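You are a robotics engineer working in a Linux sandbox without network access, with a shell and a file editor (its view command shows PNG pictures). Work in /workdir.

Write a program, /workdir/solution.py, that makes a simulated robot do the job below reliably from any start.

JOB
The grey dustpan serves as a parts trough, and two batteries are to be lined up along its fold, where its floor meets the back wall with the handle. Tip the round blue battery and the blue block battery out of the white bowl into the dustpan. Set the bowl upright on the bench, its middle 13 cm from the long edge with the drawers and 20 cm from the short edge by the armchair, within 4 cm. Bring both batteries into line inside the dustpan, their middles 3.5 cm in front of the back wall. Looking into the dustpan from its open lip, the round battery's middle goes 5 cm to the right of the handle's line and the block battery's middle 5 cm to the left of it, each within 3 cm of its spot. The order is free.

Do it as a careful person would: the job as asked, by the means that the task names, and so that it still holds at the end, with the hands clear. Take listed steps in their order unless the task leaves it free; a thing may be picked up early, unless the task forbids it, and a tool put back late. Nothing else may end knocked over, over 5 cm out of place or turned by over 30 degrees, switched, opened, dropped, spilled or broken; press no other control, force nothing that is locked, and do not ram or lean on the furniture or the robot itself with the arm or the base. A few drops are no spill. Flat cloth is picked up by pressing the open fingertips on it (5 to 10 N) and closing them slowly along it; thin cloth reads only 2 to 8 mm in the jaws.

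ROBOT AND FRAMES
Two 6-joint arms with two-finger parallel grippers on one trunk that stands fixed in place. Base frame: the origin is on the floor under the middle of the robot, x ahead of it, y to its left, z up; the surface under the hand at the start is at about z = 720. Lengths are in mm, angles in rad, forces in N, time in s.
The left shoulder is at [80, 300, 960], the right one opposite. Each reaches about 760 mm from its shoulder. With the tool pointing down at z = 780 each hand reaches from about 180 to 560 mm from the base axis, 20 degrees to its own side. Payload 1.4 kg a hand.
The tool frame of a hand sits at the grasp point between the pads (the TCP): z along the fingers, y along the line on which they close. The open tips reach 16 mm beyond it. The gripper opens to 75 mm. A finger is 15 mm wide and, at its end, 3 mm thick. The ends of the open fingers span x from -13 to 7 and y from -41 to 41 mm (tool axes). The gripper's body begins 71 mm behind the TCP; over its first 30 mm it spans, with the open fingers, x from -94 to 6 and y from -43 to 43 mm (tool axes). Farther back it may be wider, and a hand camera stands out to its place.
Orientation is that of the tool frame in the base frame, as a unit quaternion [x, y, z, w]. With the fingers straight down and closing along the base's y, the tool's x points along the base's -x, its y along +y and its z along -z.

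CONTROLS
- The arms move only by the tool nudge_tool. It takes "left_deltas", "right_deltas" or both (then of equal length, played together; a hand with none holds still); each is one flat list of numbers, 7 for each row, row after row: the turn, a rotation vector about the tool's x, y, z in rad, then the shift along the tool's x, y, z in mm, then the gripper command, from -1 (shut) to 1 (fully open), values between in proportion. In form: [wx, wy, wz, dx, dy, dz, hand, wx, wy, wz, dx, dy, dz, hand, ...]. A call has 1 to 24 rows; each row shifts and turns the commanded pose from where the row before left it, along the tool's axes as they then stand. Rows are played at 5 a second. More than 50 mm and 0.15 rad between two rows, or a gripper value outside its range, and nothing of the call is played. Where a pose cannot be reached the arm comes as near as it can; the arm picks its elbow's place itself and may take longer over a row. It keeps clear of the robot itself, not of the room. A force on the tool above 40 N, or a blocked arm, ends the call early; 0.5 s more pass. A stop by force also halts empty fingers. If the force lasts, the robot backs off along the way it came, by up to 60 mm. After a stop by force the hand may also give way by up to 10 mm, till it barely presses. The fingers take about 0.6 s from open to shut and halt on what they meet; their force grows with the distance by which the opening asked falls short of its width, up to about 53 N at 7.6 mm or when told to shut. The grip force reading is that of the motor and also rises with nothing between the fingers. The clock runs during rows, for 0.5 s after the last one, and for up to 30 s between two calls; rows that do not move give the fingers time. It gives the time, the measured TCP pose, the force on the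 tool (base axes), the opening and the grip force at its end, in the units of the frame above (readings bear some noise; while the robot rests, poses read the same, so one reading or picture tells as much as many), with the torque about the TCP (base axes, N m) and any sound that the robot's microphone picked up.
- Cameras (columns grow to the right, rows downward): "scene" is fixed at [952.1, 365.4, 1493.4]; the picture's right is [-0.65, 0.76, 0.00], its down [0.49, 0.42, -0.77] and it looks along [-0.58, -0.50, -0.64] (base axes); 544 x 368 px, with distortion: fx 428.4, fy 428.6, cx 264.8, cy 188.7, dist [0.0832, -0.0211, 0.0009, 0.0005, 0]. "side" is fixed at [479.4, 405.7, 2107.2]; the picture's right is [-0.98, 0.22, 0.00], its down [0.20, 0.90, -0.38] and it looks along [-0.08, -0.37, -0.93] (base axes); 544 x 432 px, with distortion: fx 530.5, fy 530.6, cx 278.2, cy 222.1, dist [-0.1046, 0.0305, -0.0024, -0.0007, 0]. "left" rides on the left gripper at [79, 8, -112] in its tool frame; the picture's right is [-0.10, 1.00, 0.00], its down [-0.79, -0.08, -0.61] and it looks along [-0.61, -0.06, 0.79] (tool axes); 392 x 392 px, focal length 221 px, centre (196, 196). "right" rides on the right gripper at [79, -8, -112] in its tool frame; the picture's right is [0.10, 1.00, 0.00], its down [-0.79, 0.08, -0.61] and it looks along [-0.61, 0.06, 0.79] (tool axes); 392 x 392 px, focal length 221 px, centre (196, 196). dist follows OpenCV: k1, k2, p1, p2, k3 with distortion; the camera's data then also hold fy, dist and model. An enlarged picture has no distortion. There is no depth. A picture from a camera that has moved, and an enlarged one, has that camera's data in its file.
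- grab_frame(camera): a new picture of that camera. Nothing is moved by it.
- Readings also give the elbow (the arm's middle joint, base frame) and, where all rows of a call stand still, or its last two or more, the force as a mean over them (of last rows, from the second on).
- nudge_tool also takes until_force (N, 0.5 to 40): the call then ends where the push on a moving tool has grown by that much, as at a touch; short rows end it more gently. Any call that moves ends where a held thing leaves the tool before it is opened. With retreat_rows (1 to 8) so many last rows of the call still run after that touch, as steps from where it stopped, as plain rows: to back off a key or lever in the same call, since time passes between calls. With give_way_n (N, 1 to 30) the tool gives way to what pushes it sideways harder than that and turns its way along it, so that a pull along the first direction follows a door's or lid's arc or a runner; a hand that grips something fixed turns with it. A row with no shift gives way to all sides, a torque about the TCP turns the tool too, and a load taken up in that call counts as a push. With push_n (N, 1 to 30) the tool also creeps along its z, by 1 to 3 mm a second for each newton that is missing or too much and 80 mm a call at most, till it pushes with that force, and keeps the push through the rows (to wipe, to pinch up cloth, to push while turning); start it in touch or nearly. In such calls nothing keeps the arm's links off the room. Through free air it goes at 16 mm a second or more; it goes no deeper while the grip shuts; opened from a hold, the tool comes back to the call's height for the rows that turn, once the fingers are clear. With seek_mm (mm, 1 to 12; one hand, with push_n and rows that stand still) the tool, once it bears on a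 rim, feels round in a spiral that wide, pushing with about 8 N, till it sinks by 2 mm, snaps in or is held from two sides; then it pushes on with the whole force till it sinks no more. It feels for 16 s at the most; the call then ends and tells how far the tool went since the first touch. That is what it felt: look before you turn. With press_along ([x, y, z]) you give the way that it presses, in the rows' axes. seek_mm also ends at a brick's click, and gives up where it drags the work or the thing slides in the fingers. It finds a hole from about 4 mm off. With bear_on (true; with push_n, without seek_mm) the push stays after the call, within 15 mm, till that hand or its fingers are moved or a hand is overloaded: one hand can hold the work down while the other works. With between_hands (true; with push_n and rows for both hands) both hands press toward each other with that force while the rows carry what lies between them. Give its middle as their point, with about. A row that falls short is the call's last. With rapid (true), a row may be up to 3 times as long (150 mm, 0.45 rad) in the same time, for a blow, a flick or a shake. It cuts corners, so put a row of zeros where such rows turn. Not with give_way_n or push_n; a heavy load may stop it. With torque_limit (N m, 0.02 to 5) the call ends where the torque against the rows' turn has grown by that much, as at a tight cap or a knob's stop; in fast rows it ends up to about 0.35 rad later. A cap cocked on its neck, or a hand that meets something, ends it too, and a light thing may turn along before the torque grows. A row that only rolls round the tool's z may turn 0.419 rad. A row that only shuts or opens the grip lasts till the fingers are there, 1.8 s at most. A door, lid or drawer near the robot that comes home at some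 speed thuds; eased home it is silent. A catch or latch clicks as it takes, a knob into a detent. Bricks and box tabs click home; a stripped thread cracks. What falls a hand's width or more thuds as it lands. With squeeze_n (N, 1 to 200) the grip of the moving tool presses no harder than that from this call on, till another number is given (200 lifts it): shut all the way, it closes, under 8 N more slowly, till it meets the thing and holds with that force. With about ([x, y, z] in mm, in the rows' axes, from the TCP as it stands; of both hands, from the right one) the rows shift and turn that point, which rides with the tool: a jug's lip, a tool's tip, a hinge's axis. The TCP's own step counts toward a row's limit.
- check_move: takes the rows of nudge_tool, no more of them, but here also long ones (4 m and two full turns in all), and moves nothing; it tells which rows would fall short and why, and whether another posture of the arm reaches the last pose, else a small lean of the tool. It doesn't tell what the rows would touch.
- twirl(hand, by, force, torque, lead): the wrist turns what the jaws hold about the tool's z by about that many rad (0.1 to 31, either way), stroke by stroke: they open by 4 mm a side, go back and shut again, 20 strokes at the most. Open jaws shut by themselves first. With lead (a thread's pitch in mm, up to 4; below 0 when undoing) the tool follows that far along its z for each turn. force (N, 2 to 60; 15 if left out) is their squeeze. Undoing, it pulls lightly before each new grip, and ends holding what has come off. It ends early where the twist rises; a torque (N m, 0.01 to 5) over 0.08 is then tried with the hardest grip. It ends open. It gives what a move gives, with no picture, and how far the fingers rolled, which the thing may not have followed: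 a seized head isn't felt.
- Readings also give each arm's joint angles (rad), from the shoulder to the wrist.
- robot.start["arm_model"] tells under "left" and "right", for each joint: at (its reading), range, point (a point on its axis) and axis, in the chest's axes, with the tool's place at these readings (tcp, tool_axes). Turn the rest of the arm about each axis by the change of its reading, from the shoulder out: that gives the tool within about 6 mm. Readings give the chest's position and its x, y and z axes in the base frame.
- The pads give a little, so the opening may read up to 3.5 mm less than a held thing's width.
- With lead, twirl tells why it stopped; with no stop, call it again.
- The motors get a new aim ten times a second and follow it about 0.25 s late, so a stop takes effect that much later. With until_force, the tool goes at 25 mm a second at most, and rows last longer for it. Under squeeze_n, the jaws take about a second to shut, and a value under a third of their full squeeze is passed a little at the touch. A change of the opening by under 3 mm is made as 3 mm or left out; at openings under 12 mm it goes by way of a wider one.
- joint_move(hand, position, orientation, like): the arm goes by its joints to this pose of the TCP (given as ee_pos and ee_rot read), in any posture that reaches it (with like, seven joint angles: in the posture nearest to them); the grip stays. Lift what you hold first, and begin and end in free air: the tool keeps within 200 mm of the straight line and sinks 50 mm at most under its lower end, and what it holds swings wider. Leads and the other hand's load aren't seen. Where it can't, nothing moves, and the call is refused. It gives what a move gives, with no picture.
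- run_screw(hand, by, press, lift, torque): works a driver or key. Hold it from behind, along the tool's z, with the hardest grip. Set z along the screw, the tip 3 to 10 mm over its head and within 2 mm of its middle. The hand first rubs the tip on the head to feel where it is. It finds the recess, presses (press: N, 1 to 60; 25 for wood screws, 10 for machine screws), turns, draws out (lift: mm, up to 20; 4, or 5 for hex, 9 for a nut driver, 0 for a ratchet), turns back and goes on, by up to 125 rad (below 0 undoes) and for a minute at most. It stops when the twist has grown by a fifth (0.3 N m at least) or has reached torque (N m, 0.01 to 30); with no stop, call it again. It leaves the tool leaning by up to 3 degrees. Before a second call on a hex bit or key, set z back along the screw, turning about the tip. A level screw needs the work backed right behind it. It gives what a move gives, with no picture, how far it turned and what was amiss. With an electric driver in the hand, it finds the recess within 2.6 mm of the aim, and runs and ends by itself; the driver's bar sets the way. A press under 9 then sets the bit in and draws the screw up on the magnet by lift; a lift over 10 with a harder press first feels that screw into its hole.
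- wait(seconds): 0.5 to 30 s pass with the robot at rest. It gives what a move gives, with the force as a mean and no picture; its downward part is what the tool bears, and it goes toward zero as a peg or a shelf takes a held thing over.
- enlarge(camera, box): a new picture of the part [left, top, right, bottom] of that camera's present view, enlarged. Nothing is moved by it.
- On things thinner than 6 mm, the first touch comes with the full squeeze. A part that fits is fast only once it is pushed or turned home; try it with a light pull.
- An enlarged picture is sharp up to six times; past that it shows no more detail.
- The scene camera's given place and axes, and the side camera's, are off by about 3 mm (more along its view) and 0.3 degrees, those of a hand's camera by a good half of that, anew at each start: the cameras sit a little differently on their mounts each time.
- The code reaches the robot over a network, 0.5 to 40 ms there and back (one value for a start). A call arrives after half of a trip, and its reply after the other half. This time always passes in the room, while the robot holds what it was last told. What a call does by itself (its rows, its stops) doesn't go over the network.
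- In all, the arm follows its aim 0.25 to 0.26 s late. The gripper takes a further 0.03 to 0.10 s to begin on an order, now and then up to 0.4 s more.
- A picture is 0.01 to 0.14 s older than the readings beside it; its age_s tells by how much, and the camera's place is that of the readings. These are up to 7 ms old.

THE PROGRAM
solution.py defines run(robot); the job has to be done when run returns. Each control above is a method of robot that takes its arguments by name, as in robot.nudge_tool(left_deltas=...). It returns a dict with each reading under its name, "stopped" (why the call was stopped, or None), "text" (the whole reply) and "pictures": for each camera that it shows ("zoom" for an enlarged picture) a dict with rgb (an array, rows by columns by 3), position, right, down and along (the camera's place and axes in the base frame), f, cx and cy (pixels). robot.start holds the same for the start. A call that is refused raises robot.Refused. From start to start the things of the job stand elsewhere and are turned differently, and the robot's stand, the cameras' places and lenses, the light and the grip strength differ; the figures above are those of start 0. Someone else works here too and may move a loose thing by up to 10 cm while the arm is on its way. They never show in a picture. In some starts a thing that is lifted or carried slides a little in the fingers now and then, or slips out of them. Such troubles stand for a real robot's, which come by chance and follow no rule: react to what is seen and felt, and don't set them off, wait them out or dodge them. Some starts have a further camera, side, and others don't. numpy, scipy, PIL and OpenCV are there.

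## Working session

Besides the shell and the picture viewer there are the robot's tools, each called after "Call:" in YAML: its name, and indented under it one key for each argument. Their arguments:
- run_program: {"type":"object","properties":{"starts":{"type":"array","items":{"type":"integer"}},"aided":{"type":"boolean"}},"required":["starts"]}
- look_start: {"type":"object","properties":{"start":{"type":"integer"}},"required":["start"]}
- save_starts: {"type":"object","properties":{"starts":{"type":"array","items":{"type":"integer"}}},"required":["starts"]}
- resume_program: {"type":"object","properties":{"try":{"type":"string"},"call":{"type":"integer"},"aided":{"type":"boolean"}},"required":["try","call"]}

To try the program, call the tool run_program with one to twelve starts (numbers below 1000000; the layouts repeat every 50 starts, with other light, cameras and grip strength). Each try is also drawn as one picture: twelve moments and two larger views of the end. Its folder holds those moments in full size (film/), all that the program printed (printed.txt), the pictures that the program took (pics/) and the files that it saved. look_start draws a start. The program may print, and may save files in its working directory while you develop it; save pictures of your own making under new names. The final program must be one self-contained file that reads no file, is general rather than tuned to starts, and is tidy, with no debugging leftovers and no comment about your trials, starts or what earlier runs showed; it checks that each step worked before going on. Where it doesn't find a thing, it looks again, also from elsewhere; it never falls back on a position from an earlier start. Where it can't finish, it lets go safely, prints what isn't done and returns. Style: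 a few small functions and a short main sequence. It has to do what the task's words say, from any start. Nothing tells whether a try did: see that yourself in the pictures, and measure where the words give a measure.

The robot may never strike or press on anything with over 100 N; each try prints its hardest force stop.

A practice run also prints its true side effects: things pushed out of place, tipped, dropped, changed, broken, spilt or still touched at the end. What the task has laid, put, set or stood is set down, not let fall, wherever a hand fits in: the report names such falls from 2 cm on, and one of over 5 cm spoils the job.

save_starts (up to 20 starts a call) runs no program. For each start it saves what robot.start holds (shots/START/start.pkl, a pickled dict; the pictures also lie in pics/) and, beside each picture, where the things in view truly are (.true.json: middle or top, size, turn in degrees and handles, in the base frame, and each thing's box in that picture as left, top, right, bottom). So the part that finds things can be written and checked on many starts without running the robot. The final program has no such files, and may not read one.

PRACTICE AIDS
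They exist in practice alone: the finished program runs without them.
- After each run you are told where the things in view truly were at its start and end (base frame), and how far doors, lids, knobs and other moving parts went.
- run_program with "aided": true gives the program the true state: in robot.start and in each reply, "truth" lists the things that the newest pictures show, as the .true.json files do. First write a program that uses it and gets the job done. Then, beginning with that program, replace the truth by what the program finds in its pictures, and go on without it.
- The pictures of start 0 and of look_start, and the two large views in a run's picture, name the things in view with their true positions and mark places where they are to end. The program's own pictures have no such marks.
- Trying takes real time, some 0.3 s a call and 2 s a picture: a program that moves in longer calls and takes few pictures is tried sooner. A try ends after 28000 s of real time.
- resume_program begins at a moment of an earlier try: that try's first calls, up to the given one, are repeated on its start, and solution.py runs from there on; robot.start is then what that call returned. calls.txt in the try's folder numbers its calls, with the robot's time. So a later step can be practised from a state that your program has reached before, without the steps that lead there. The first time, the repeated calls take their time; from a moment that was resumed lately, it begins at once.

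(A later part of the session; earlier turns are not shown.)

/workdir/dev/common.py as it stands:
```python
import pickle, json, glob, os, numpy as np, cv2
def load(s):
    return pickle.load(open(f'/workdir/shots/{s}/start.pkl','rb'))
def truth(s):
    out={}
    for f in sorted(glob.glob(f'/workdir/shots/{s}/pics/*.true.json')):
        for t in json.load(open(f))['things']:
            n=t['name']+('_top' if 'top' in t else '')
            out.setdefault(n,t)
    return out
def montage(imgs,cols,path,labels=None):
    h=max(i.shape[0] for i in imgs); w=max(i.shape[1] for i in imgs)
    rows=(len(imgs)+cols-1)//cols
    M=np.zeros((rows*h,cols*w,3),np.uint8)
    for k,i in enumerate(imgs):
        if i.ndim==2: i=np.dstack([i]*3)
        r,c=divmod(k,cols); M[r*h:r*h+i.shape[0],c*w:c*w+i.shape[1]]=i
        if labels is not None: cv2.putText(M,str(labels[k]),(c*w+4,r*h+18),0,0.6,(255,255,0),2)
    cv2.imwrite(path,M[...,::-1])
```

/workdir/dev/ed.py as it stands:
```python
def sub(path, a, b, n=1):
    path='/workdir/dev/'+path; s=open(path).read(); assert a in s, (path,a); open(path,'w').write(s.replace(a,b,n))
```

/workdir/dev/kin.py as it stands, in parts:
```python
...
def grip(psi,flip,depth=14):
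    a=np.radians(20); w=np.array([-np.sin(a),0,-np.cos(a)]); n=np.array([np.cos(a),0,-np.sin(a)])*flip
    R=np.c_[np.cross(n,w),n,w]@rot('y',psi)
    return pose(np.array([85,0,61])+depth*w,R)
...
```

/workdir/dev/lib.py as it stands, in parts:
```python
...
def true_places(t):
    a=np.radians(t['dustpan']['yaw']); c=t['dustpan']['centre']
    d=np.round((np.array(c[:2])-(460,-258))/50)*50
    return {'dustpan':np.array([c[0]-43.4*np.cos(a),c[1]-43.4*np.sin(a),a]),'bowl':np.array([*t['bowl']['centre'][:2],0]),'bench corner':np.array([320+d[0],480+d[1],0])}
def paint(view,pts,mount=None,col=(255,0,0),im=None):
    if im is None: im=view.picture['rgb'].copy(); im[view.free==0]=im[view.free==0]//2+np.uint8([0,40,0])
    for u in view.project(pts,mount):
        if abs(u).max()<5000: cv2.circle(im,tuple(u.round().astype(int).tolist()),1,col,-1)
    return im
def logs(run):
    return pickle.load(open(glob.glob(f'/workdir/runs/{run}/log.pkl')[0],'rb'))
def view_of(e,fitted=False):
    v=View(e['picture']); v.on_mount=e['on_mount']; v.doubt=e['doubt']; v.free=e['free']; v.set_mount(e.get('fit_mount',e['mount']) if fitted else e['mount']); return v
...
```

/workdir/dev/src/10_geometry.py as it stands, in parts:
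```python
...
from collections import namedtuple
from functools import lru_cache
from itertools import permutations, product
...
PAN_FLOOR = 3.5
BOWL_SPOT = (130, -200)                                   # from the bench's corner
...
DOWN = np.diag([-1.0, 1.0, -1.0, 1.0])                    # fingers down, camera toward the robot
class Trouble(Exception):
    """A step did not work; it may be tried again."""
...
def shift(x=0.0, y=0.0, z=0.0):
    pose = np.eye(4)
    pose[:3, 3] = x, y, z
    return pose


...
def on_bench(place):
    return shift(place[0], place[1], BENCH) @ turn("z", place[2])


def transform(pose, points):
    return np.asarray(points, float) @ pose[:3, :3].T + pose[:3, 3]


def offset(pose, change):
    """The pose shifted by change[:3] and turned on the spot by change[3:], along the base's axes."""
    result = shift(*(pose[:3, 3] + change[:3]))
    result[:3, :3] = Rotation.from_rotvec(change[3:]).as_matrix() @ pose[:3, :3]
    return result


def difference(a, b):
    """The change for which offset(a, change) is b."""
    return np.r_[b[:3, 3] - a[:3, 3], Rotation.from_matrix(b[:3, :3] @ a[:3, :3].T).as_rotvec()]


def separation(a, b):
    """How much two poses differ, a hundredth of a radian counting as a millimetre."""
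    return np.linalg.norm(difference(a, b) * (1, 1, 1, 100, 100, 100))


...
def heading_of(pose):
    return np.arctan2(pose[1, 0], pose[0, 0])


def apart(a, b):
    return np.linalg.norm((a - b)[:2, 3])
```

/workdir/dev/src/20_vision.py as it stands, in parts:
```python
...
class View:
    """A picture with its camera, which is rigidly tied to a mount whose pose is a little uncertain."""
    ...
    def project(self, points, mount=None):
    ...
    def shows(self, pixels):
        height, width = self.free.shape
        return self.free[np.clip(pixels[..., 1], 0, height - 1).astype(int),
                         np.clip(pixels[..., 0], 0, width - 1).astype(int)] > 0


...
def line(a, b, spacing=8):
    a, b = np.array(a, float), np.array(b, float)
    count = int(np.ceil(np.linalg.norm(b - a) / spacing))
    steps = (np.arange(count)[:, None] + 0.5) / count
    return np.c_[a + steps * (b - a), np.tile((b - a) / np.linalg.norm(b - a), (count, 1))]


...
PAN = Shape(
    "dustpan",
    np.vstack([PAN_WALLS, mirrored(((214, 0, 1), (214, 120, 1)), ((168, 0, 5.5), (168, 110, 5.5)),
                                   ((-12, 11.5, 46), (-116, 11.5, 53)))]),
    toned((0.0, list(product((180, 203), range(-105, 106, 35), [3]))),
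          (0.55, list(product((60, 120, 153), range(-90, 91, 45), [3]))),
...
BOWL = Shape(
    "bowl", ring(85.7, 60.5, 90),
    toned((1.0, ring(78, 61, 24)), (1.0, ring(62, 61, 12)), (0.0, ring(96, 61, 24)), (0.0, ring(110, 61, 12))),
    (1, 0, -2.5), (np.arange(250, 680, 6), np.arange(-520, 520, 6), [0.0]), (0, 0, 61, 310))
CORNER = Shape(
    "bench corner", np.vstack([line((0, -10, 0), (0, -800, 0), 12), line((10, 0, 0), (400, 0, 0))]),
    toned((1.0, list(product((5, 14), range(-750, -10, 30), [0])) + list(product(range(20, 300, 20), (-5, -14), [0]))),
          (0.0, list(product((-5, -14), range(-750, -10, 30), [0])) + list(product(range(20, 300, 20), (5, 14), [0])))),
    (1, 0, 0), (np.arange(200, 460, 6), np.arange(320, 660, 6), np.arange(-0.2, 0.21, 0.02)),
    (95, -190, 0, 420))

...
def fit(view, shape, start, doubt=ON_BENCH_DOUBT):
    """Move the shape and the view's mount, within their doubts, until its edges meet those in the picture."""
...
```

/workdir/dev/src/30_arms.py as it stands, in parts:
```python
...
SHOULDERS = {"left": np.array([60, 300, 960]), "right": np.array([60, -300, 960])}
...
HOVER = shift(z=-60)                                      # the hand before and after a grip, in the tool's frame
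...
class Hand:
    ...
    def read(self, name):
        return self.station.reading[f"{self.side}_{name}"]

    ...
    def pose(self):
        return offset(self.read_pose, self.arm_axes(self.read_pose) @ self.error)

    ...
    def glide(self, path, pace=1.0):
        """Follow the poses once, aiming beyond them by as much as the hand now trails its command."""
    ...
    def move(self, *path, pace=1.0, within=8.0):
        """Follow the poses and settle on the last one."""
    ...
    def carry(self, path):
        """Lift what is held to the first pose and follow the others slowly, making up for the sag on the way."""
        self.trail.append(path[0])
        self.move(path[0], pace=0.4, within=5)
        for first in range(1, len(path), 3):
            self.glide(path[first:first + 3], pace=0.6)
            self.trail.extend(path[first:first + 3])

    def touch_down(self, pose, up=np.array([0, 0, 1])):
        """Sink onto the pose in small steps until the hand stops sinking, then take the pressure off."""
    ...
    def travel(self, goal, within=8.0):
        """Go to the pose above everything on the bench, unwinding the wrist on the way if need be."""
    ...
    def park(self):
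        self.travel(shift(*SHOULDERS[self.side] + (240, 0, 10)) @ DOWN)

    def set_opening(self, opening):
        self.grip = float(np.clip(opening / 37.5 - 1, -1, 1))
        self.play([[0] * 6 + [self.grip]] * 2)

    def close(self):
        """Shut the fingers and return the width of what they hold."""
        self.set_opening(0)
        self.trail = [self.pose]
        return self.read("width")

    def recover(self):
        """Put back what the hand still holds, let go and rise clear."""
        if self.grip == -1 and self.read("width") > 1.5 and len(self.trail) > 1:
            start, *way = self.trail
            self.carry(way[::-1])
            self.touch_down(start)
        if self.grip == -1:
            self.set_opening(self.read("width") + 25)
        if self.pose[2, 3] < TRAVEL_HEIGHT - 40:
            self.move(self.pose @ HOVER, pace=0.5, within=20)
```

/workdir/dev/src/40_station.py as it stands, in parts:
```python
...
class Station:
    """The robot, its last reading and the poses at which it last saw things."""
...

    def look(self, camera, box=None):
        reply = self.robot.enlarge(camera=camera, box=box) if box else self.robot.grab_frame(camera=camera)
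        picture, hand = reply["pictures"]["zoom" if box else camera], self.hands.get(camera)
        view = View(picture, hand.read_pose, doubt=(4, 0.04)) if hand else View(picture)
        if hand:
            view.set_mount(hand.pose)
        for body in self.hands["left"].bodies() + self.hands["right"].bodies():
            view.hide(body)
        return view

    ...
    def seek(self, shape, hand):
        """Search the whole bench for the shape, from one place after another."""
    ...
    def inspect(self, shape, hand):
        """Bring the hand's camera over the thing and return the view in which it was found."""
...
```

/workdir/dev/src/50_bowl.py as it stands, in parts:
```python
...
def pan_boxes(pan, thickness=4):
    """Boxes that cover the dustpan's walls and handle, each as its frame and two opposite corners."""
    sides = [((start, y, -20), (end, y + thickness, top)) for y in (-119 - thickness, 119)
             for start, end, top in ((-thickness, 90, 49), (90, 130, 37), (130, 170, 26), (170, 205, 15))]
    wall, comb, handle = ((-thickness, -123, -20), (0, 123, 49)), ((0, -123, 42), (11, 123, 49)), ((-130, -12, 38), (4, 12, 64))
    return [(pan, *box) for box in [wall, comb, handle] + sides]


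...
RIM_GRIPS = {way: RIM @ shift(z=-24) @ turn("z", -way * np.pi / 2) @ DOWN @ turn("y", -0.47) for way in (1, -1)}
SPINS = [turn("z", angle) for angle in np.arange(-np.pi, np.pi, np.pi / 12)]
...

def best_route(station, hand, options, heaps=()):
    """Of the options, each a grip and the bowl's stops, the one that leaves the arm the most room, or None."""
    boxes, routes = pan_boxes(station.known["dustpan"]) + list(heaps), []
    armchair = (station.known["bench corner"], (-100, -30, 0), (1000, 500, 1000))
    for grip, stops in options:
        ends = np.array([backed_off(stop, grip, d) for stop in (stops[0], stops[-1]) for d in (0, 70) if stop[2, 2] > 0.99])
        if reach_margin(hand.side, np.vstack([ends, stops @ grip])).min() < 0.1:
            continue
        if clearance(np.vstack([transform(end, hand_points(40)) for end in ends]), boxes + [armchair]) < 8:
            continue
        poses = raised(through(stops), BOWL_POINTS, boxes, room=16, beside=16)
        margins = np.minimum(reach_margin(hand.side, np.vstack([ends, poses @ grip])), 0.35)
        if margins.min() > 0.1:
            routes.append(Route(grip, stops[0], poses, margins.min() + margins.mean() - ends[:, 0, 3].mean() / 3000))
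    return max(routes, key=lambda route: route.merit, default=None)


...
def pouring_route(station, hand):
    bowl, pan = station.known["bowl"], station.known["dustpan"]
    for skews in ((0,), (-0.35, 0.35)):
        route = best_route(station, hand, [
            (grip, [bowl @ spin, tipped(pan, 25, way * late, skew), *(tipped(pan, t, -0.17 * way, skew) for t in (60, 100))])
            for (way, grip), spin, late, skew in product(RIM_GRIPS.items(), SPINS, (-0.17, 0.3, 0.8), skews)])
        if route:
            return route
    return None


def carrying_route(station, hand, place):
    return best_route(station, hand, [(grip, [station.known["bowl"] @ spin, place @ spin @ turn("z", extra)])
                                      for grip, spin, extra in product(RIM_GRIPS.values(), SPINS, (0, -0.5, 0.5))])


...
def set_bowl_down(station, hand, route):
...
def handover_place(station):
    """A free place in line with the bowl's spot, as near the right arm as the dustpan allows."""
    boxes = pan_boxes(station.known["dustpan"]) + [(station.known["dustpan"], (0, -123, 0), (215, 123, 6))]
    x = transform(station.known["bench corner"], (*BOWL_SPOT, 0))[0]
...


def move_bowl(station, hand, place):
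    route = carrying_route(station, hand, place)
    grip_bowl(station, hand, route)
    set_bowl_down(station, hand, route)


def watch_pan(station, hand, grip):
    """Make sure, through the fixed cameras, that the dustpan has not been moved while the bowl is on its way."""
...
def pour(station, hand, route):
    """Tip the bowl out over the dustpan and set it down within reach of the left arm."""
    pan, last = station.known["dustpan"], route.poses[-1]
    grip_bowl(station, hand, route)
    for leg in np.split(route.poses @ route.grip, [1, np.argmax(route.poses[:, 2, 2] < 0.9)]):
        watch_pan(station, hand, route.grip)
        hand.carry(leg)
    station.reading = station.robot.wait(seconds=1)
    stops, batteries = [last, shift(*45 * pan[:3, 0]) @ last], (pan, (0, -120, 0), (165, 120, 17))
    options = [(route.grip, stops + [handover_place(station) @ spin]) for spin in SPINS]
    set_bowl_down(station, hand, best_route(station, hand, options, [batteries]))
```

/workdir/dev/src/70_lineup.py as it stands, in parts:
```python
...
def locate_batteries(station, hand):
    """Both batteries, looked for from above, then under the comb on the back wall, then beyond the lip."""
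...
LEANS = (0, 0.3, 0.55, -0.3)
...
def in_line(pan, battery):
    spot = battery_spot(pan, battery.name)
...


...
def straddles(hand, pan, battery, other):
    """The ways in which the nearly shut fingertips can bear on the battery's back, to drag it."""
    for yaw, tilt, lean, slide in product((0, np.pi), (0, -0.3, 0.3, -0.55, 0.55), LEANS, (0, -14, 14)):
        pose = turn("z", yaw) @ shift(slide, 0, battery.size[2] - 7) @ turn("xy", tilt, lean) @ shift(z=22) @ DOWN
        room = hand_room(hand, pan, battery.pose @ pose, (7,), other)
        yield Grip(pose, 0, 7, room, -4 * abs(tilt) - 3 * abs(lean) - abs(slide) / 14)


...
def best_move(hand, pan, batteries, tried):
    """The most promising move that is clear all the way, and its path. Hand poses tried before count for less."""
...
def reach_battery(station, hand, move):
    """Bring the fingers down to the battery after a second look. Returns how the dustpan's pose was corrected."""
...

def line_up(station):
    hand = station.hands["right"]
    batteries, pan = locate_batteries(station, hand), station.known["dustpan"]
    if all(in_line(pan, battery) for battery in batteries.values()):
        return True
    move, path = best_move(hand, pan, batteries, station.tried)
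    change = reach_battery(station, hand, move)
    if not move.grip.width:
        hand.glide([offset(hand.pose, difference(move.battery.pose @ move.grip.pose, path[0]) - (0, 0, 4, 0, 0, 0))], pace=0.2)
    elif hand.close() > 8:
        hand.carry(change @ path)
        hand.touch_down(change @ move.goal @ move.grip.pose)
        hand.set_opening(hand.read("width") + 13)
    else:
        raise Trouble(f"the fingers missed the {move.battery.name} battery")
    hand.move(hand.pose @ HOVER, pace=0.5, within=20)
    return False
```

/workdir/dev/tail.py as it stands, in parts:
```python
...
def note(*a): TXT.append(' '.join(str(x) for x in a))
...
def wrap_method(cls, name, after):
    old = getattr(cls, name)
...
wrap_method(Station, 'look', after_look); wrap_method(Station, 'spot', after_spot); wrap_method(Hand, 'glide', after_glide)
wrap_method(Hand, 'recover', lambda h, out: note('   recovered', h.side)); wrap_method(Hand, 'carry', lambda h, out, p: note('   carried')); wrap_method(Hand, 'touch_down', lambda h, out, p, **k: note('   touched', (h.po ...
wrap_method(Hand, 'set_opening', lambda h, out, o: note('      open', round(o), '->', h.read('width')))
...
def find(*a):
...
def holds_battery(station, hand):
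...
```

```bash
cd /workdir/dev; cat v3.py; python3 - <<'E'
from lib import *
from PIL import Image
ims=[]
for r,i in (('012_start19',13),('012_start19',22),('011_start7',16)):
    e=logs(r)[i]; v=view_of(e,True); im=paint(v,transform(e['fit_pose'],CORNER.edges[:,:3])[::2])
    f=find(v,BOWL,on_bench((*e['truth']['bowl']['centre'][:2],0))); 
    if f: im=paint(v,transform(f.pose,BOWL.edges[::4,:3]),f.mount,(0,255,0),im); print(f.pose[:3,3],(np.linalg.inv(e['fit_pose'])@f.pose)[:2,3],e['truth']['bowl']['centre'])
    ims.append(cv2.resize(im,(500,500)))
Image.fromarray(np.hstack(ims)).save('a.png')
E
```

```text
# python3 v3.py RUN:idx ...  -> a.png ; idx may be 'z' for first zoom
from lib import *
ims=[];lab=[]
for a in sys.argv[1:]:
    r,i=a.split(':'); L=logs(r)
    i=[k for k,e in enumerate(L) if e['box']][int(i[1:] or 0)] if i[0]=='z' else int(i); e=L[i]; v=view_of(e,True)
    im=v.picture['rgb'].copy(); im[v.free==0]=(im[v.free==0]*.7).astype(np.uint8)+np.uint8([0,25,0])
    if 'shape' in e: im=paint(v,transform(e['fit_pose'],SH[e['shape']].edges[:,:3]),im=im)
    for b in e.get('batteries',[])[-2:]:
        b=Battery(*b); im=paint(v,transform(b.pose,skin(b.name,b.size)[2][:,:3]),im=im,col=(255,255,0) if b.name=='round' else (0,255,0))
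    ims.append(cv2.resize(im,(392,392)) if im.shape[0]!=392 else im); lab.append(r.replace('_start','/')+'#%d'%i)
montage(ims,min(4,len(ims)),'a.png',lab)
[436.08  31.95 720.  ] [ 120.5  -466.28] [434.0, 28.0, 751.0]
[442.22 299.44 720.  ] [ 134.18 -202.09] [447.0, 307.0, 751.0]
[448.35 294.95 720.  ] [ 131.07 -195.9 ] [448.0, 298.0, 751.0]
```

View /workdir/dev/a.png

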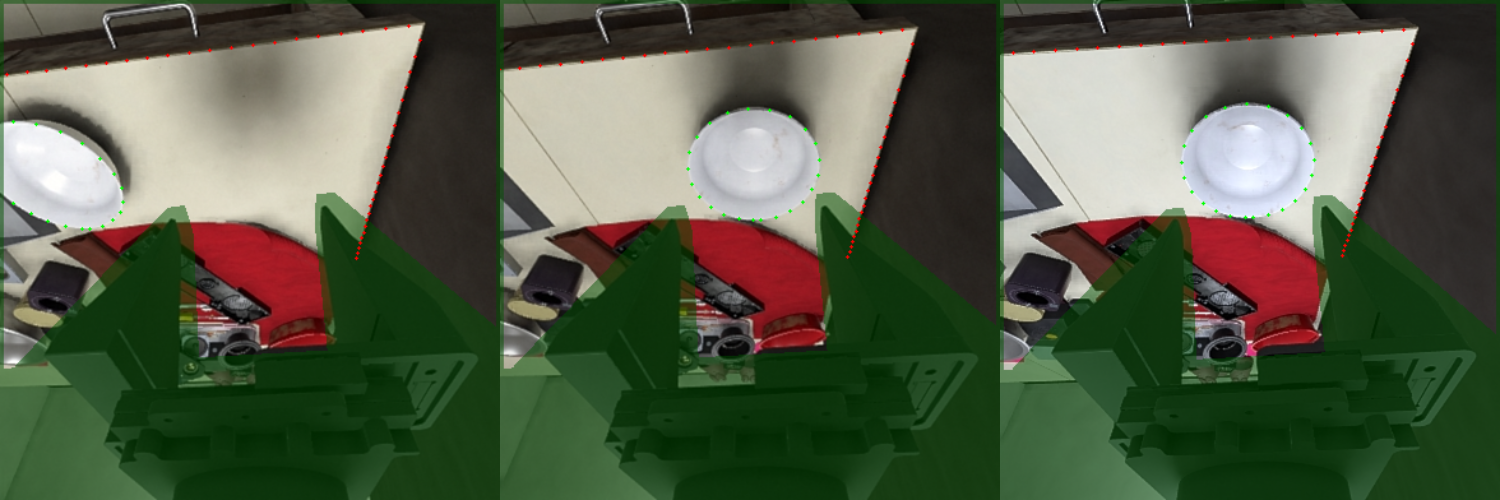

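```bash
cd /workdir/dev; python3 - <<'E'
from lib import *
for s in (0,16,24,19,7,9,32,33,34,37,20,21,22,23):
    t=truth(s); print(s,t['dustpan']['centre'][:2],{k:(v['centre'][:2],v.get('yaw')) for k,v in t.items() if k in('middle bench drawer','speaker panel','nail brush')})
E
```

```text
0 [460.0, -258.0] {'speaker panel': ([642.0, -340.0], -102.0), 'middle bench drawer': ([498.0, -295.0], None), 'nail brush': ([390.0, -720.0], -105.0)}
16 [510.0, -208.0] {'speaker panel': ([692.0, -290.0], -102.0), 'middle bench drawer': ([548.0, -245.0], None), 'nail brush': ([440.0, -670.0], -105.0)}
24 [410.0, -208.0] {'speaker panel': ([592.0, -290.0], -102.0), 'middle bench drawer': ([448.0, -245.0], None), 'nail brush': ([340.0, -670.0], -105.0)}
19 [460.0, -258.0] {'speaker panel': ([642.0, -340.0], -102.0), 'middle bench drawer': ([498.0, -295.0], None), 'nail brush': ([390.0, -720.0], -105.0)}
7 [427.0, -202.0] {'speaker panel': ([642.0, -340.0], -102.0), 'middle bench drawer': ([498.0, -295.0], None), 'nail brush': ([390.0, -720.0], -105.0)}
9 [475.0, -282.0] {}
32 [429.0, -133.0] {'speaker panel': ([642.0, -290.0], -102.0), 'middle bench drawer': ([498.0, -245.0], None), 'nail brush': ([390.0, -670.0], -105.0)}
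33 [427.0, -159.0] {'speaker panel': ([642.0, -340.0], -102.0), 'middle bench drawer': ([498.0, -295.0], None), 'nail brush': ([390.0, -720.0], -105.0)}
34 [377.0, -271.0] {'speaker panel': ([592.0, -290.0], -102.0), 'middle bench drawer': ([448.0, -245.0], None), 'nail brush': ([340.0, -670.0], -105.0)}
37 [430.0, -210.0] {}
20 [510.0, -208.0] {'speaker panel': ([692.0, -290.0], -102.0), 'middle bench drawer': ([548.0, -245.0], None), 'nail brush': ([440.0, -670.0], -105.0)}
21 [460.0, -258.0] {}
22 [460.0, -308.0] {}
23 [510.0, -208.0] {'speaker panel': ([692.0, -290.0], -102.0), 'middle bench drawer': ([548.0, -245.0], None), 'nail brush': ([440.0, -670.0], -105.0)}
```

Call:
look_start:
  start: 19

```text
time: 0.0
left_ee_pos: [394.1, 300.3, 891.6]
left_ee_rot: [0.004, 1.0, 0.004, -0.006]
left_contact_force: [-0.5, -0.9, -0.2]
left_wrist_torque: [-0.01, 0.01, 0.04]
left_width: 74.9
left_grip_force: 0.0
left_joint angles: [0.005, 0.461, 0.0, 1.613, 1.08, 1.58, -0.003]
left_elbow: [197.1, 299.0, 1197.0]
right_ee_pos: [394.1, -302.6, 884.8]
right_ee_rot: [0.0, 1.0, -0.003, -0.006]
right_contact_force: [-0.7, 0.3, -0.3]
right_wrist_torque: [0.01, 0.02, 0.0]
right_width: 74.9
right_grip_force: 0.1
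right_joint angles: [-0.005, 0.468, 0.0, 1.63, 1.056, 1.576, -0.005]
right_elbow: [199.1, -301.0, 1196.2]
chest position: [0.1, 0.1, 960.1]
chest axes: [[1.0, 0.0, 0.0], [0.0, 1.0, 0.0], [0.0, 0.0, 1.0]]
pictures: runs/021_start19/pics/000_scene.png, runs/021_start19/pics/000_right.png, runs/021_start19/pics/000_left.png, runs/021_start19/pics/000_side.png
```

View /workdir/runs/021_start19/pics/000_side.png

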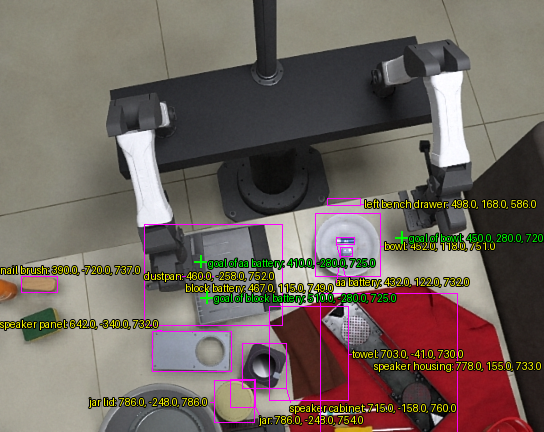

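```bash
cd /workdir; ls runs/021_start19/pics; python3 - <<'E'
import json
j=json.load(open('/workdir/runs/021_start19/pics/000_side.json')); print({k:v for k,v in j.items() if k!='rgb'})
E
```

```text
000_left.json
000_left.png
000_right.json
000_right.png
000_scene.json
000_scene.png
000_side.json
000_side.png
{'position': [700.0, -120.3, 2157.3], 'right': [0.1952, 0.9808, 0.0], 'down': [0.9505, -0.1891, -0.2466], 'along': [-0.2419, 0.0481, -0.9691], 'f': 530.5, 'cx': 278.2, 'cy': 222.1, 'fy': 530.6, 'dist': [-0.1046, 0.0305, -0.0024, -0.0007, 0], 'model': 'radial', 'age_s': 0.099}
```

```bash
cd /workdir/dev; cat common.py | head -20; python3 - <<'E'
from lib import *
out={'side':[],'scene':[]}
for s in range(40):
    st=load(s); t=truth(s)
    if 'middle bench drawer' not in t: continue
    d=np.array(t['middle bench drawer']['centre'][:2])-(498,-295)
    for cam in ('side','scene'):
        if cam not in st['pictures']: continue
        v=View(st['pictures'][cam]); 
        short=transform(on_bench((320+d[0],490+d[1],0)),line((10,0,0),(400,0,0))[:,:3])
        if v.shows(v.project(short)).mean()<.5: continue
        f=fit(v,CORNER,on_bench((320+d[0],490+d[1],0)),(30,30,.1,.001,.001,.001))
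        if f.matched>.5: out[cam].append((s,*(f.pose[:2,3]-d).round(),round(f.matched,2)))
for k,v in out.items(): print(k,np.array(v))
E
```

```text
import pickle, json, glob, os, numpy as np, cv2
def load(s):
    return pickle.load(open(f'/workdir/shots/{s}/start.pkl','rb'))
def truth(s):
    out={}
    for f in sorted(glob.glob(f'/workdir/shots/{s}/pics/*.true.json')):
        for t in json.load(open(f))['things']:
            n=t['name']+('_top' if 'top' in t else '')
            out.setdefault(n,t)
    return out
def montage(imgs,cols,path,labels=None):
    h=max(i.shape[0] for i in imgs); w=max(i.shape[1] for i in imgs)
    rows=(len(imgs)+cols-1)//cols
    M=np.zeros((rows*h,cols*w,3),np.uint8)
    for k,i in enumerate(imgs):
        if i.ndim==2: i=np.dstack([i]*3)
        r,c=divmod(k,cols); M[r*h:r*h+i.shape[0],c*w:c*w+i.shape[1]]=i
        if labels is not None: cv2.putText(M,str(labels[k]),(c*w+4,r*h+18),0,0.6,(255,255,0),2)
    cv2.imwrite(path,M[...,::-1])
side [[  5.   319.   490.     0.79]
 [  7.   321.   489.     0.82]
 [  8.   321.   486.     0.95]
 [ 16.   320.   489.     0.96]
 [ 17.   321.   489.     0.67]
 [ 19.   320.   490.     0.88]
 [ 20.   322.   489.     0.75]
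 [ 24.   323.   487.     0.93]
 [ 33.   318.   491.     0.76]
 [ 34.   322.   486.     0.62]
 [ 39.   320.   499.     0.91]]
scene [[  5.   315.   497.     0.81]
 [ 33.   320.   497.     0.8 ]
 [ 34.   322.   484.     0.7 ]
 [ 35.   314.   491.     0.82]]
```

```bash
cd /workdir/dev; cat > t20.py <<'E'
# error of the bowl-to-corner measurement in the last corner look of each run
from lib import *
for r in sorted(sum((glob.glob('/workdir/runs/%s*/log.pkl'%p) for p in sys.argv[1:]),[])):
    r=r.split('/')[3]; s=int(r.split('start')[1]); L=[e for e in logs(r) if e.get('shape')=='bench corner' and 'bowl' in e['truth']]
    if not L: continue
    t=truth(s%50); c=np.r_[np.array(t['middle bench drawer']['centre'][:2])-(498,-295)+(320,490)] if 'middle bench drawer' in t else true_places(t)['bench corner'][:2]+(0,10)
    e=L[-1]; v=view_of(e,True); v.doubt=np.repeat((.4,.004),3); b=np.array(e['truth']['bowl']['centre'][:2]); f=find(v,BOWL,on_bench((*b,0)))
    if f: print(r,'true',b-c,'meas err',((np.linalg.inv(e['fit_pose'])@f.pose)[:2,3]-(b-c)).round(),'corner err',(e['fit_pose'][:2,3]-c).round(),round(np.degrees(heading_of(e['fit_pose'])),1),'bowl err',(f.pose[:2,3]-b).round())
E
python3 t20.py 011 012
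```

```text
011_start10 true [ 126. -214.] meas err [-1.  2.] corner err [-9. -0.] 2.1 bowl err [-2.  6.]
011_start11 true [ 127. -202.] meas err [ 1. -4.] corner err [4. 7.] -2.9 bowl err [-6. -3.]
011_start12 true [ 139. -216.] meas err [-1. 11.] corner err [  3. -30.] 2.1 bowl err [  9. -14.]
011_start13 true [ 133. -209.] meas err [-0.  3.] corner err [-2. -4.] 0.5 bowl err [-1. -0.]
011_start14 true [ 143. -207.] meas err [-2.  2.] corner err [ 3. -1.] -0.9 bowl err [-3. -1.]
011_start15 true [ 136. -210.] meas err [-1.  2.] corner err [-7. -4.] 1.7 bowl err [-2.  2.]
011_start16 true [ 135. -210.] meas err [-0.  2.] corner err [-1. -2.] 0.2 bowl err [-0.  0.]
011_start7 true [ 128. -192.] meas err [-0. -1.] corner err [6. 7.] -2.6 bowl err [-3.  0.]
012_start13 true [ 134. -214.] meas err [-1.  2.] corner err [-2. -4.] 0.4 bowl err [-1. -0.]
012_start16 true [ 128. -213.] meas err [-0.  2.] corner err [-2. -3.] 0.6 bowl err [1. 1.]
012_start17 true [ 136. -205.] meas err [-2.  3.] corner err [ 1. -0.] 0.5 bowl err [1. 4.]
012_start18 true [ 134. -219.] meas err [-1.  6.] corner err [ -5. -12.] 1.4 bowl err [-1. -3.]
012_start19 true [ 127. -183.] meas err [ 2. -8.] corner err [ 5. 22.] -4.7 bowl err [-10.   3.]
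012_start20 true [ 131. -209.] meas err [-1.  3.] corner err [-10. -11.] 4.3 bowl err [4. 2.]
012_start21 true [ 128. -199.] meas err [-1.  2.] corner err [ 3. -3.] 0.3 bowl err [ 4. -0.]
012_start22 true [ 126. -214.] meas err [-1.  1.] corner err [-7.  3.] 2.2 bowl err [-0.  8.]
012_start23 true [ 132. -215.] meas err [-0.  7.] corner err [  5. -15.] -0.1 bowl err [ 4. -8.]
012_start24 true [ 139. -206.] meas err [-2.  1.] corner err [-3.  7.] -0.9 bowl err [-9.  6.]
```

```bash
cd /workdir/dev; cat > src/90_main.py <<'E'


# ---------------------------------------------------------------- the job
# Each step looks whether its goal is reached. If not, it makes one attempt and returns False.

def survey(station):
    station.seek(CORNER, station.use("left"))
    station.seek(BOWL, station.use("right"))
    return True


def tip_batteries(station):
    hand = station.use("right")
    station.inspect(PAN, hand)
    if not holds_battery(station, hand):
        return True
    route = pouring_route(station, hand)
    if route:
        pour(station, hand, route)
    else:
        move_bowl(station, station.use("left"), handover_place(station))
    return False


def put_bowl_away(station):
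    """The bowl and the bench's corner are measured in one picture, so that the camera's own error drops out."""
    hand = station.use("left")
    seen = find(station.inspect(CORNER, hand), BOWL, station.known.get("bowl"))
    spot = station.known["bench corner"] @ shift(*BOWL_SPOT)
    if seen and apart(spot, seen.pose) < 16:
        return True
    if seen:
        station.known["bowl"] = shift(*seen.pose[:3, 3])
    else:
        station.seek(BOWL, hand)
    if carrying_route(station, hand, spot):
        move_bowl(station, hand, spot)
    else:
        move_bowl(station, station.use("right"), handover_place(station))
    return False


def line_up(station):
    hand = station.use("right")
    batteries, pan = locate_batteries(station, hand), station.known["dustpan"]
    if all(in_line(pan, battery) for battery in batteries.values()):
        return True
    move_battery(station, hand, *best_move(hand, pan, batteries, station.tried))
    return False


def withdraw(station):
    for hand in station.hands.values():
        hand.park()
    return True


def accomplish(station, step, rounds):
    """Repeat the step until it finds its goal reached, each time with free hands."""
    for _ in range(rounds):
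        try:
            for hand in station.hands.values():
                hand.recover()
            if step(station):
                return True
        except (Trouble, station.robot.Refused) as trouble:
            print(f"{step.__name__}: {trouble}")
    return False


def run(robot):
    station = Station(robot)
    tipped_out = accomplish(station, survey, 3) and accomplish(station, tip_batteries, 10)
    if tipped_out:
        accomplish(station, put_bowl_away, 6)
    done = {
        "tipping the batteries into the dustpan": tipped_out,
        "lining the batteries up": tipped_out and accomplish(station, line_up, 20),
        "setting the bowl on its spot": tipped_out and accomplish(station, put_bowl_away, 6),
        "drawing the hands back": accomplish(station, withdraw, 3),
    }
    missing = [goal for goal, reached in done.items() if not reached]
    print("Not done: " + "; ".join(missing) if missing else "Done.")
E
python3 - <<'E'
from ed import sub
s=open('src/70_lineup.py').read()
s=s[:s.index('def line_up')]+'''def move_battery(station, hand, move, path):
    change = reach_battery(station, hand, move)
    if not move.grip.width:
        end = offset(hand.pose, difference(move.battery.pose @ move.grip.pose, path[0]))
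        for press in (4, 0):
            hand.glide([shift(z=hand.pose[2, 3] - end[2, 3] - press) @ end], pace=0.2)
    elif hand.close() > 8:
        hand.carry(change @ path)
        hand.touch_down(change @ move.goal @ move.grip.pose)
        hand.set_opening(hand.read("width") + 13)
    else:
        raise Trouble(f"the fingers missed the {move.battery.name} battery")
    hand.move(hand.pose @ HOVER, pace=0.5, within=20)
'''
open('src/70_lineup.py','w').write(s)
sub('src/70_lineup.py','(0, -0.3, 0.3, -0.55, 0.55), LEANS','(0, -0.25, 0.25, -0.4, 0.4, -0.55, 0.55), LEANS')
sub('src/70_lineup.py','room, -4 * abs(tilt) - 3 * abs(lean) - abs(slide) / 14)','min(room, 4), 5 - 10 * abs(tilt) - 3 * abs(lean) - abs(slide) / 14)')
sub('src/10_geometry.py','from functools','from contextlib import suppress\nfrom functools')
sub('src/30_arms.py','''        self.travel(shift(*SHOULDERS[self.side] + (240, 0, 10)) @ DOWN)
''','''        rest = shift(*SHOULDERS[self.side] + (240, 0, 10)) @ DOWN
        if separation(self.pose, rest) > 35:
            self.travel(rest)
''')
sub('src/30_arms.py','''            self.carry(way[::-1])
            self.touch_down(start)
''','''            with suppress(Trouble):
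                self.carry(way[::-1])
            with suppress(Trouble):
                self.touch_down(shift(z=start[2, 3] - self.pose[2, 3]) @ self.pose)
''')
sub('src/40_station.py','''    def look(self''','''    def use(self, side):
        """The hand of that side, once the other one is out of its way."""
        self.hands["left" if side == "right" else "right"].park()
        return self.hands[side]

    def look(self''')
sub('src/50_bowl.py','''def best_route(station, hand, options, heaps=()):
    """Of the options, each a grip and the bowl's stops, the one that leaves the arm the most room, or None."""
    boxes, routes = pan_boxes(station.known["dustpan"]) + list(heaps), []
''','''def best_route(station, hand, options, heap=17):
    """Of the options, each a grip and the bowl's stops, the one that leaves the arm the most room, or None.

    It passes over a heap of that height on the dustpan's floor.
    """
    pan, routes = station.known["dustpan"], []
    boxes = pan_boxes(pan) + [(pan, (0, -120, 0), (165, 120, heap))]
''')
sub('src/50_bowl.py','''product(RIM_GRIPS.items(), SPINS, (-0.17, 0.3, 0.8), skews)])''','''product(RIM_GRIPS.items(), SPINS, (-0.17, 0.3, 0.8), skews)], PAN_FLOOR)''')
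sub('src/50_bowl.py','''    stops, batteries = [last, shift(*45 * pan[:3, 0]) @ last], (pan, (0, -120, 0), (165, 120, 17))
    options = [(route.grip, stops + [handover_place(station) @ spin]) for spin in SPINS]
    set_bowl_down(station, hand, best_route(station, hand, options, [batteries]))''','''    options = [(route.grip, [last, shift(*45 * pan[:3, 0]) @ last, handover_place(station) @ spin]) for spin in SPINS]
    set_bowl_down(station, hand, best_route(station, hand, options))''')
sub('src/50_bowl.py','''def move_bowl(station, hand, place):
    route = carrying_route(station, hand, place)
''','''def move_bowl(station, hand, place):
    before = station.known["bowl"]
    station.inspect(BOWL, hand)
    if apart(before, station.known["bowl"]) < 30:     # so small a change lies in the camera and holds for the place too
        place = shift(*(station.known["bowl"] - before)[:3, 3]) @ place
    route = carrying_route(station, hand, place)
''')
sub('src/20_vision.py','(95, -190, 0, 420)','(95, -165, 0, 420)')
sub('tail.py',"wrap_method(Hand, 'recover', lambda h, out: note('   recovered', h.side)); ","")
E
./build.sh
```

```text
1169 solution.py
```

Call:
run_program:
  starts: [13,17,25,26,27,32,33,37]
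  aided: true

```text
start 13: the program ran to its end; ended at 358 s after 287 calls; force stops 0; side effects: none; picture: runs/022_start13/film.png
truly, at the start (base frame, mm): bowl middle [402.0, 80.0, 751.0], turned -96.0 degrees; dustpan middle [460.0, -258.0, 752.0], turned 90.0 degrees; aa battery middle [422.0, 77.0, 732.0], turned -96.0 degrees; dustpan top [460.0, -220.0, 725.0], turned 90.0 degrees; block battery middle [387.0, 82.0, 749.0], turned -96.0 degrees
truly, at the end (base frame, mm): bowl middle [452.0, 278.0, 751.0], turned -100.0 degrees; dustpan middle [457.0, -258.0, 752.0], turned 90.0 degrees; aa battery middle [404.0, -264.0, 730.0], turned 180.0 degrees; dustpan top [457.0, -220.0, 725.0], turned 90.0 degrees; block battery middle [505.0, -265.0, 732.0], turned -90.0 degrees; speaker panel middle [642.0, -340.0, 732.0], turned -102.0 degrees; middle bench drawer middle [498.0, -295.0, 586.0], slid to 0.0 (shut 0.0, open 330.0)
truly, parts that move: middle bench drawer slides from 0 (shut) to 330 (open) mm: 0 at the start, 0 to 0 on the way, 0 at the end; left bench drawer slides from 0 (shut) to 330 (open) mm: 0 at the start, 0 to 0 on the way, 0 at the end
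put_bowl_away: the bowl is no longer where it was
line_up: the right arm does not reach
Done.

start 17: the program ran to its end; ended at 297 s after 247 calls; force stops 0; side effects: none; picture: runs/022_start17/film.png
truly, at the start (base frame, mm): bowl middle [399.0, 196.0, 751.0], turned 86.0 degrees; dustpan middle [460.0, -208.0, 752.0], turned 90.0 degrees; aa battery middle [379.0, 198.0, 732.0], turned 86.0 degrees; dustpan top [460.0, -170.0, 725.0], turned 90.0 degrees; block battery middle [414.0, 195.0, 749.0], turned 86.0 degrees; speaker panel middle [642.0, -290.0, 732.0], turned -102.0 degrees; middle bench drawer middle [498.0, -245.0, 586.0], slid to 0.0 (shut 0.0, open 330.0); left bench drawer middle [498.0, 218.0, 586.0], slid to 0.0 (shut 0.0, open 330.0); speaker cabinet middle [715.0, -108.0, 760.0], turned -122.0 degrees; nail brush middle [390.0, -670.0, 737.0], turned -105.0 degrees; jar lid middle [786.0, -198.0, 786.0], turned -90.0 degrees; speaker housing middle [778.0, 205.0, 733.0], turned -150.0 degrees; jar middle [786.0, -198.0, 754.0], turned -90.0 degrees
truly, at the end (base frame, mm): bowl middle [452.0, 336.0, 751.0], turned 118.0 degrees; dustpan middle [459.0, -208.0, 752.0], turned 90.0 degrees; aa battery middle [410.0, -219.0, 731.0], turned 0.0 degrees; dustpan top [460.0, -170.0, 725.0], turned 90.0 degrees; block battery middle [501.0, -214.0, 732.0], turned -92.0 degrees; speaker panel middle [642.0, -290.0, 732.0], turned -102.0 degrees; middle bench drawer middle [498.0, -245.0, 586.0], slid to 0.0 (shut 0.0, open 330.0); left bench drawer middle [498.0, 218.0, 586.0], slid to 0.0 (shut 0.0, open 330.0); nail brush middle [390.0, -670.0, 737.0], turned -105.0 degrees
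truly, parts that move: middle bench drawer slides from 0 (shut) to 330 (open) mm: 0 at the start, 0 to 0 on the way, 0 at the end; left bench drawer slides from 0 (shut) to 330 (open) mm: 0 at the start, 0 to 0 on the way, 0 at the end
Done.

start 25: the program ran to its end; ended at 244 s after 190 calls; force stops 0; side effects: none; picture: runs/022_start25/film.png
truly, at the start (base frame, mm): bowl middle [452.0, 111.0, 751.0], turned 175.0 degrees; dustpan middle [460.0, -258.0, 752.0], turned 90.0 degrees; aa battery middle [450.0, 91.0, 732.0], turned 175.0 degrees; dustpan top [460.0, -220.0, 725.0], turned 90.0 degrees; block battery middle [453.0, 126.0, 749.0], turned 175.0 degrees
truly, at the end (base frame, mm): bowl middle [456.0, 277.0, 751.0], turned 180.0 degrees; dustpan middle [460.0, -258.0, 752.0], turned 90.0 degrees; aa battery middle [409.0, -266.0, 730.0], turned -180.0 degrees; dustpan top [460.0, -220.0, 725.0], turned 90.0 degrees; block battery middle [507.0, -263.0, 732.0], turned -89.0 degrees; speaker panel middle [642.0, -340.0, 732.0], turned -102.0 degrees; middle bench drawer middle [498.0, -295.0, 586.0], slid to 0.0 (shut 0.0, open 330.0)
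truly, parts that move: middle bench drawer slides from 0 (shut) to 330 (open) mm: 0 at the start, 0 to 0 on the way, 0 at the end; left bench drawer slides from 0 (shut) to 330 (open) mm: 0 at the start, 0 to 0 on the way, 0 at the end
Done.

start 26: the program ran to its end; ended at 327 s after 276 calls; force stops 0; side effects: none; picture: runs/022_start26/film.png
truly, at the start (base frame, mm): bowl middle [479.0, 103.0, 751.0], turned 22.0 degrees; dustpan middle [510.0, -258.0, 752.0], turned 90.0 degrees; aa battery middle [472.0, 122.0, 732.0], turned 22.0 degrees; dustpan top [510.0, -220.0, 725.0], turned 90.0 degrees; block battery middle [485.0, 89.0, 749.0], turned 22.0 degrees; speaker panel middle [692.0, -340.0, 732.0], turned -102.0 degrees; middle bench drawer middle [548.0, -295.0, 586.0], slid to 0.0 (shut 0.0, open 330.0); left bench drawer middle [548.0, 168.0, 586.0], slid to 0.0 (shut 0.0, open 330.0); speaker cabinet middle [765.0, -158.0, 760.0], turned -122.0 degrees; nail brush middle [440.0, -720.0, 737.0], turned -105.0 degrees
truly, at the end (base frame, mm): bowl middle [504.0, 285.0, 751.0], turned 15.0 degrees; dustpan middle [510.0, -258.0, 752.0], turned 90.0 degrees; aa battery middle [457.0, -266.0, 730.0], turned 0.0 degrees; dustpan top [510.0, -220.0, 725.0], turned 90.0 degrees; block battery middle [559.0, -266.0, 732.0], turned 88.0 degrees
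truly, parts that move: middle bench drawer slides from 0 (shut) to 330 (open) mm: 0 at the start, 0 to 0 on the way, 0 at the end; left bench drawer slides from 0 (shut) to 330 (open) mm: 0 at the start, 0 to 0 on the way, 0 at the end
Done.

start 27: the program ran to its end; ended at 248 s after 191 calls; force stops 0; side effects: none; picture: runs/022_start27/film.png
truly, at the start (base frame, mm): bowl middle [359.0, 100.0, 751.0], turned 168.0 degrees; dustpan middle [410.0, -258.0, 752.0], turned 90.0 degrees; aa battery middle [354.0, 81.0, 732.0], turned 168.0 degrees; dustpan top [410.0, -220.0, 725.0], turned 90.0 degrees; block battery middle [362.0, 115.0, 749.0], turned 168.0 degrees; speaker panel middle [592.0, -340.0, 732.0], turned -102.0 degrees; middle bench drawer middle [448.0, -295.0, 586.0], slid to 0.0 (shut 0.0, open 330.0); speaker cabinet middle [665.0, -158.0, 760.0], turned -122.0 degrees; left bench drawer middle [448.0, 168.0, 586.0], slid to 0.0 (shut 0.0, open 330.0); jar lid middle [736.0, -248.0, 786.0], turned -90.0 degrees; jar middle [736.0, -248.0, 754.0], turned -90.0 degrees; speaker housing middle [728.0, 155.0, 733.0], turned -150.0 degrees; towel middle [653.0, -41.0, 730.0], its own corners [[752.0, 46.0, 724.0], [769.0, -102.0, 723.0], [557.0, -127.0, 723.0], [533.0, -28.0, 724.0]], 43% lying open; work cloth middle [793.0, 220.0, 721.0], its own corners [[687.0, 320.0, 722.0], [539.0, -44.0, 721.0], [919.0, -125.0, 721.0], [1084.0, 444.0, 721.0]], 98% lying open
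truly, at the end (base frame, mm): bowl middle [399.0, 284.0, 751.0], turned -165.0 degrees; dustpan middle [409.0, -258.0, 752.0], turned 90.0 degrees; aa battery middle [362.0, -266.0, 731.0], turned 180.0 degrees; dustpan top [409.0, -220.0, 725.0], turned 90.0 degrees; block battery middle [459.0, -264.0, 737.0], turned -90.0 degrees; speaker panel middle [592.0, -340.0, 732.0], turned -102.0 degrees; middle bench drawer middle [448.0, -295.0, 586.0], slid to 0.0 (shut 0.0, open 330.0); left bench drawer middle [448.0, 168.0, 586.0], slid to 0.0 (shut 0.0, open 330.0); speaker cabinet middle [665.0, -158.0, 760.0], turned -122.0 degrees
truly, parts that move: middle bench drawer slides from 0 (shut) to 330 (open) mm: 0 at the start, 0 to 0 on the way, 0 at the end; left bench drawer slides from 0 (shut) to 330 (open) mm: 0 at the start, 0 to 0 on the way, 0 at the end
Done.

start 32: the program ran to its end; ended at 278 s after 224 calls; force stops 0; side effects: none; picture: runs/022_start32/film.png
truly, at the start (base frame, mm): bowl middle [425.0, 194.0, 751.0], turned -84.0 degrees; dustpan middle [429.0, -133.0, 752.0], turned -91.0 degrees; aa battery middle [445.0, 196.0, 732.0], turned -84.0 degrees; dustpan top [428.0, -171.0, 725.0], turned -91.0 degrees; block battery middle [410.0, 192.0, 749.0], turned -84.0 degrees; speaker panel middle [642.0, -290.0, 732.0], turned -102.0 degrees; middle bench drawer middle [498.0, -245.0, 586.0], slid to 0.0 (shut 0.0, open 330.0); speaker cabinet middle [715.0, -108.0, 760.0], turned -122.0 degrees; nail brush middle [390.0, -670.0, 737.0], turned -105.0 degrees; jar lid middle [786.0, -198.0, 786.0], turned -90.0 degrees; sponge middle [500.0, -680.0, 736.0]; jar middle [786.0, -198.0, 754.0],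 turned -90.0 degrees
truly, at the end (base frame, mm): bowl middle [449.0, 335.0, 751.0], turned -45.0 degrees; dustpan middle [428.0, -132.0, 752.0], turned -91.0 degrees; aa battery middle [480.0, -128.0, 731.0], turned -2.0 degrees; dustpan top [428.0, -170.0, 725.0], turned -91.0 degrees; block battery middle [380.0, -123.0, 732.0], turned 88.0 degrees; speaker panel middle [642.0, -290.0, 732.0], turned -102.0 degrees; middle bench drawer middle [498.0, -245.0, 586.0], slid to 0.0 (shut 0.0, open 330.0); left bench drawer middle [498.0, 218.0, 586.0], slid to 0.0 (shut 0.0, open 330.0); nail brush middle [390.0, -670.0, 737.0], turned -105.0 degrees
truly, parts that move: middle bench drawer slides from 0 (shut) to 330 (open) mm: 0 at the start, 0 to 0 on the way, 0 at the end; left bench drawer slides from 0 (shut) to 330 (open) mm: 0 at the start, 0 to 0 on the way, 0 at the end; right bench drawer slides from 0 (shut) to 330 (open) mm: 0 at the start, 0 to 0 on the way, 0 at the end
Done.

start 33: the program ran to its end; ended at 295 s after 236 calls; force stops 0; side effects: none; picture: runs/022_start33/film.png
truly, at the start (base frame, mm): bowl middle [448.0, 132.0, 751.0], turned -14.0 degrees; dustpan middle [427.0, -159.0, 752.0], turned -88.0 degrees; aa battery middle [453.0, 151.0, 732.0], turned -14.0 degrees; dustpan top [428.0, -197.0, 725.0], turned -88.0 degrees; block battery middle [444.0, 117.0, 749.0], turned -14.0 degrees; speaker panel middle [642.0, -340.0, 732.0], turned -102.0 degrees; middle bench drawer middle [498.0, -295.0, 586.0], slid to 0.0 (shut 0.0, open 330.0); left bench drawer middle [498.0, 168.0, 586.0], slid to 0.0 (shut 0.0, open 330.0); speaker cabinet middle [715.0, -158.0, 760.0], turned -122.0 degrees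; jar lid middle [786.0, -248.0, 786.0], turned -90.0 degrees; jar middle [786.0, -248.0, 754.0], turned -90.0 degrees; towel middle [703.0, -41.0, 730.0], its own corners [[802.0, 46.0, 724.0], [819.0, -102.0, 723.0], [607.0, -127.0, 723.0], [583.0, -28.0, 724.0]], 43% lying open; speaker housing middle [778.0, 155.0, 733.0], turned -150.0 degrees; nail brush middle [390.0, -720.0, 737.0], turned -105.0 degrees
truly, at the end (base frame, mm): bowl middle [456.0, 287.0, 751.0], turned -25.0 degrees; dustpan middle [427.0, -154.0, 752.0], turned -89.0 degrees; aa battery middle [478.0, -140.0, 730.0], turned 1.0 degrees; dustpan top [428.0, -192.0, 725.0], turned -89.0 degrees; block battery middle [380.0, -148.0, 732.0], turned 92.0 degrees; speaker panel middle [642.0, -340.0, 732.0], turned -102.0 degrees; middle bench drawer middle [498.0, -295.0, 586.0], slid to 0.0 (shut 0.0, open 330.0)
truly, parts that move: middle bench drawer slides from 0 (shut) to 330 (open) mm: 0 at the start, 0 to 0 on the way, 0 at the end; left bench drawer slides from 0 (shut) to 330 (open) mm: 0 at the start, 0 to 0 on the way, 0 at the end
Done.

start 37: the program ran to its end; ended at 292 s after 223 calls; force stops 0; side effects: none; picture: runs/022_start37/film.png
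truly, at the start (base frame, mm): bowl middle [465.0, 99.0, 751.0], turned -79.0 degrees; dustpan middle [430.0, -210.0, 752.0], turned -91.0 degrees; aa battery middle [485.0, 103.0, 732.0], turned -79.0 degrees; dustpan top [429.0, -248.0, 725.0], turned -91.0 degrees; block battery middle [450.0, 96.0, 749.0], turned -79.0 degrees
truly, at the end (base frame, mm): bowl middle [452.0, 281.0, 751.0], turned -8.0 degrees; dustpan middle [430.0, -210.0, 752.0], turned -91.0 degrees; aa battery middle [479.0, -202.0, 730.0], turned 178.0 degrees; dustpan top [429.0, -248.0, 725.0], turned -91.0 degrees; block battery middle [383.0, -205.0, 732.0], turned -91.0 degrees; speaker panel middle [642.0, -340.0, 732.0], turned -102.0 degrees; middle bench drawer middle [498.0, -295.0, 586.0], slid to 0.0 (shut 0.0, open 330.0); left bench drawer middle [498.0, 168.0, 586.0], slid to 0.0 (shut 0.0, open 330.0)
truly, parts that move: middle bench drawer slides from 0 (shut) to 330 (open) mm: 0 at the start, 0 to 0 on the way, 0 at the end; left bench drawer slides from 0 (shut) to 330 (open) mm: 0 at the start, 0 to 0 on the way, 0 at the end; right bench drawer slides from 0 (shut) to 330 (open) mm: 0 at the start, 0 to 0 on the way, 0 at the end
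Done.
```

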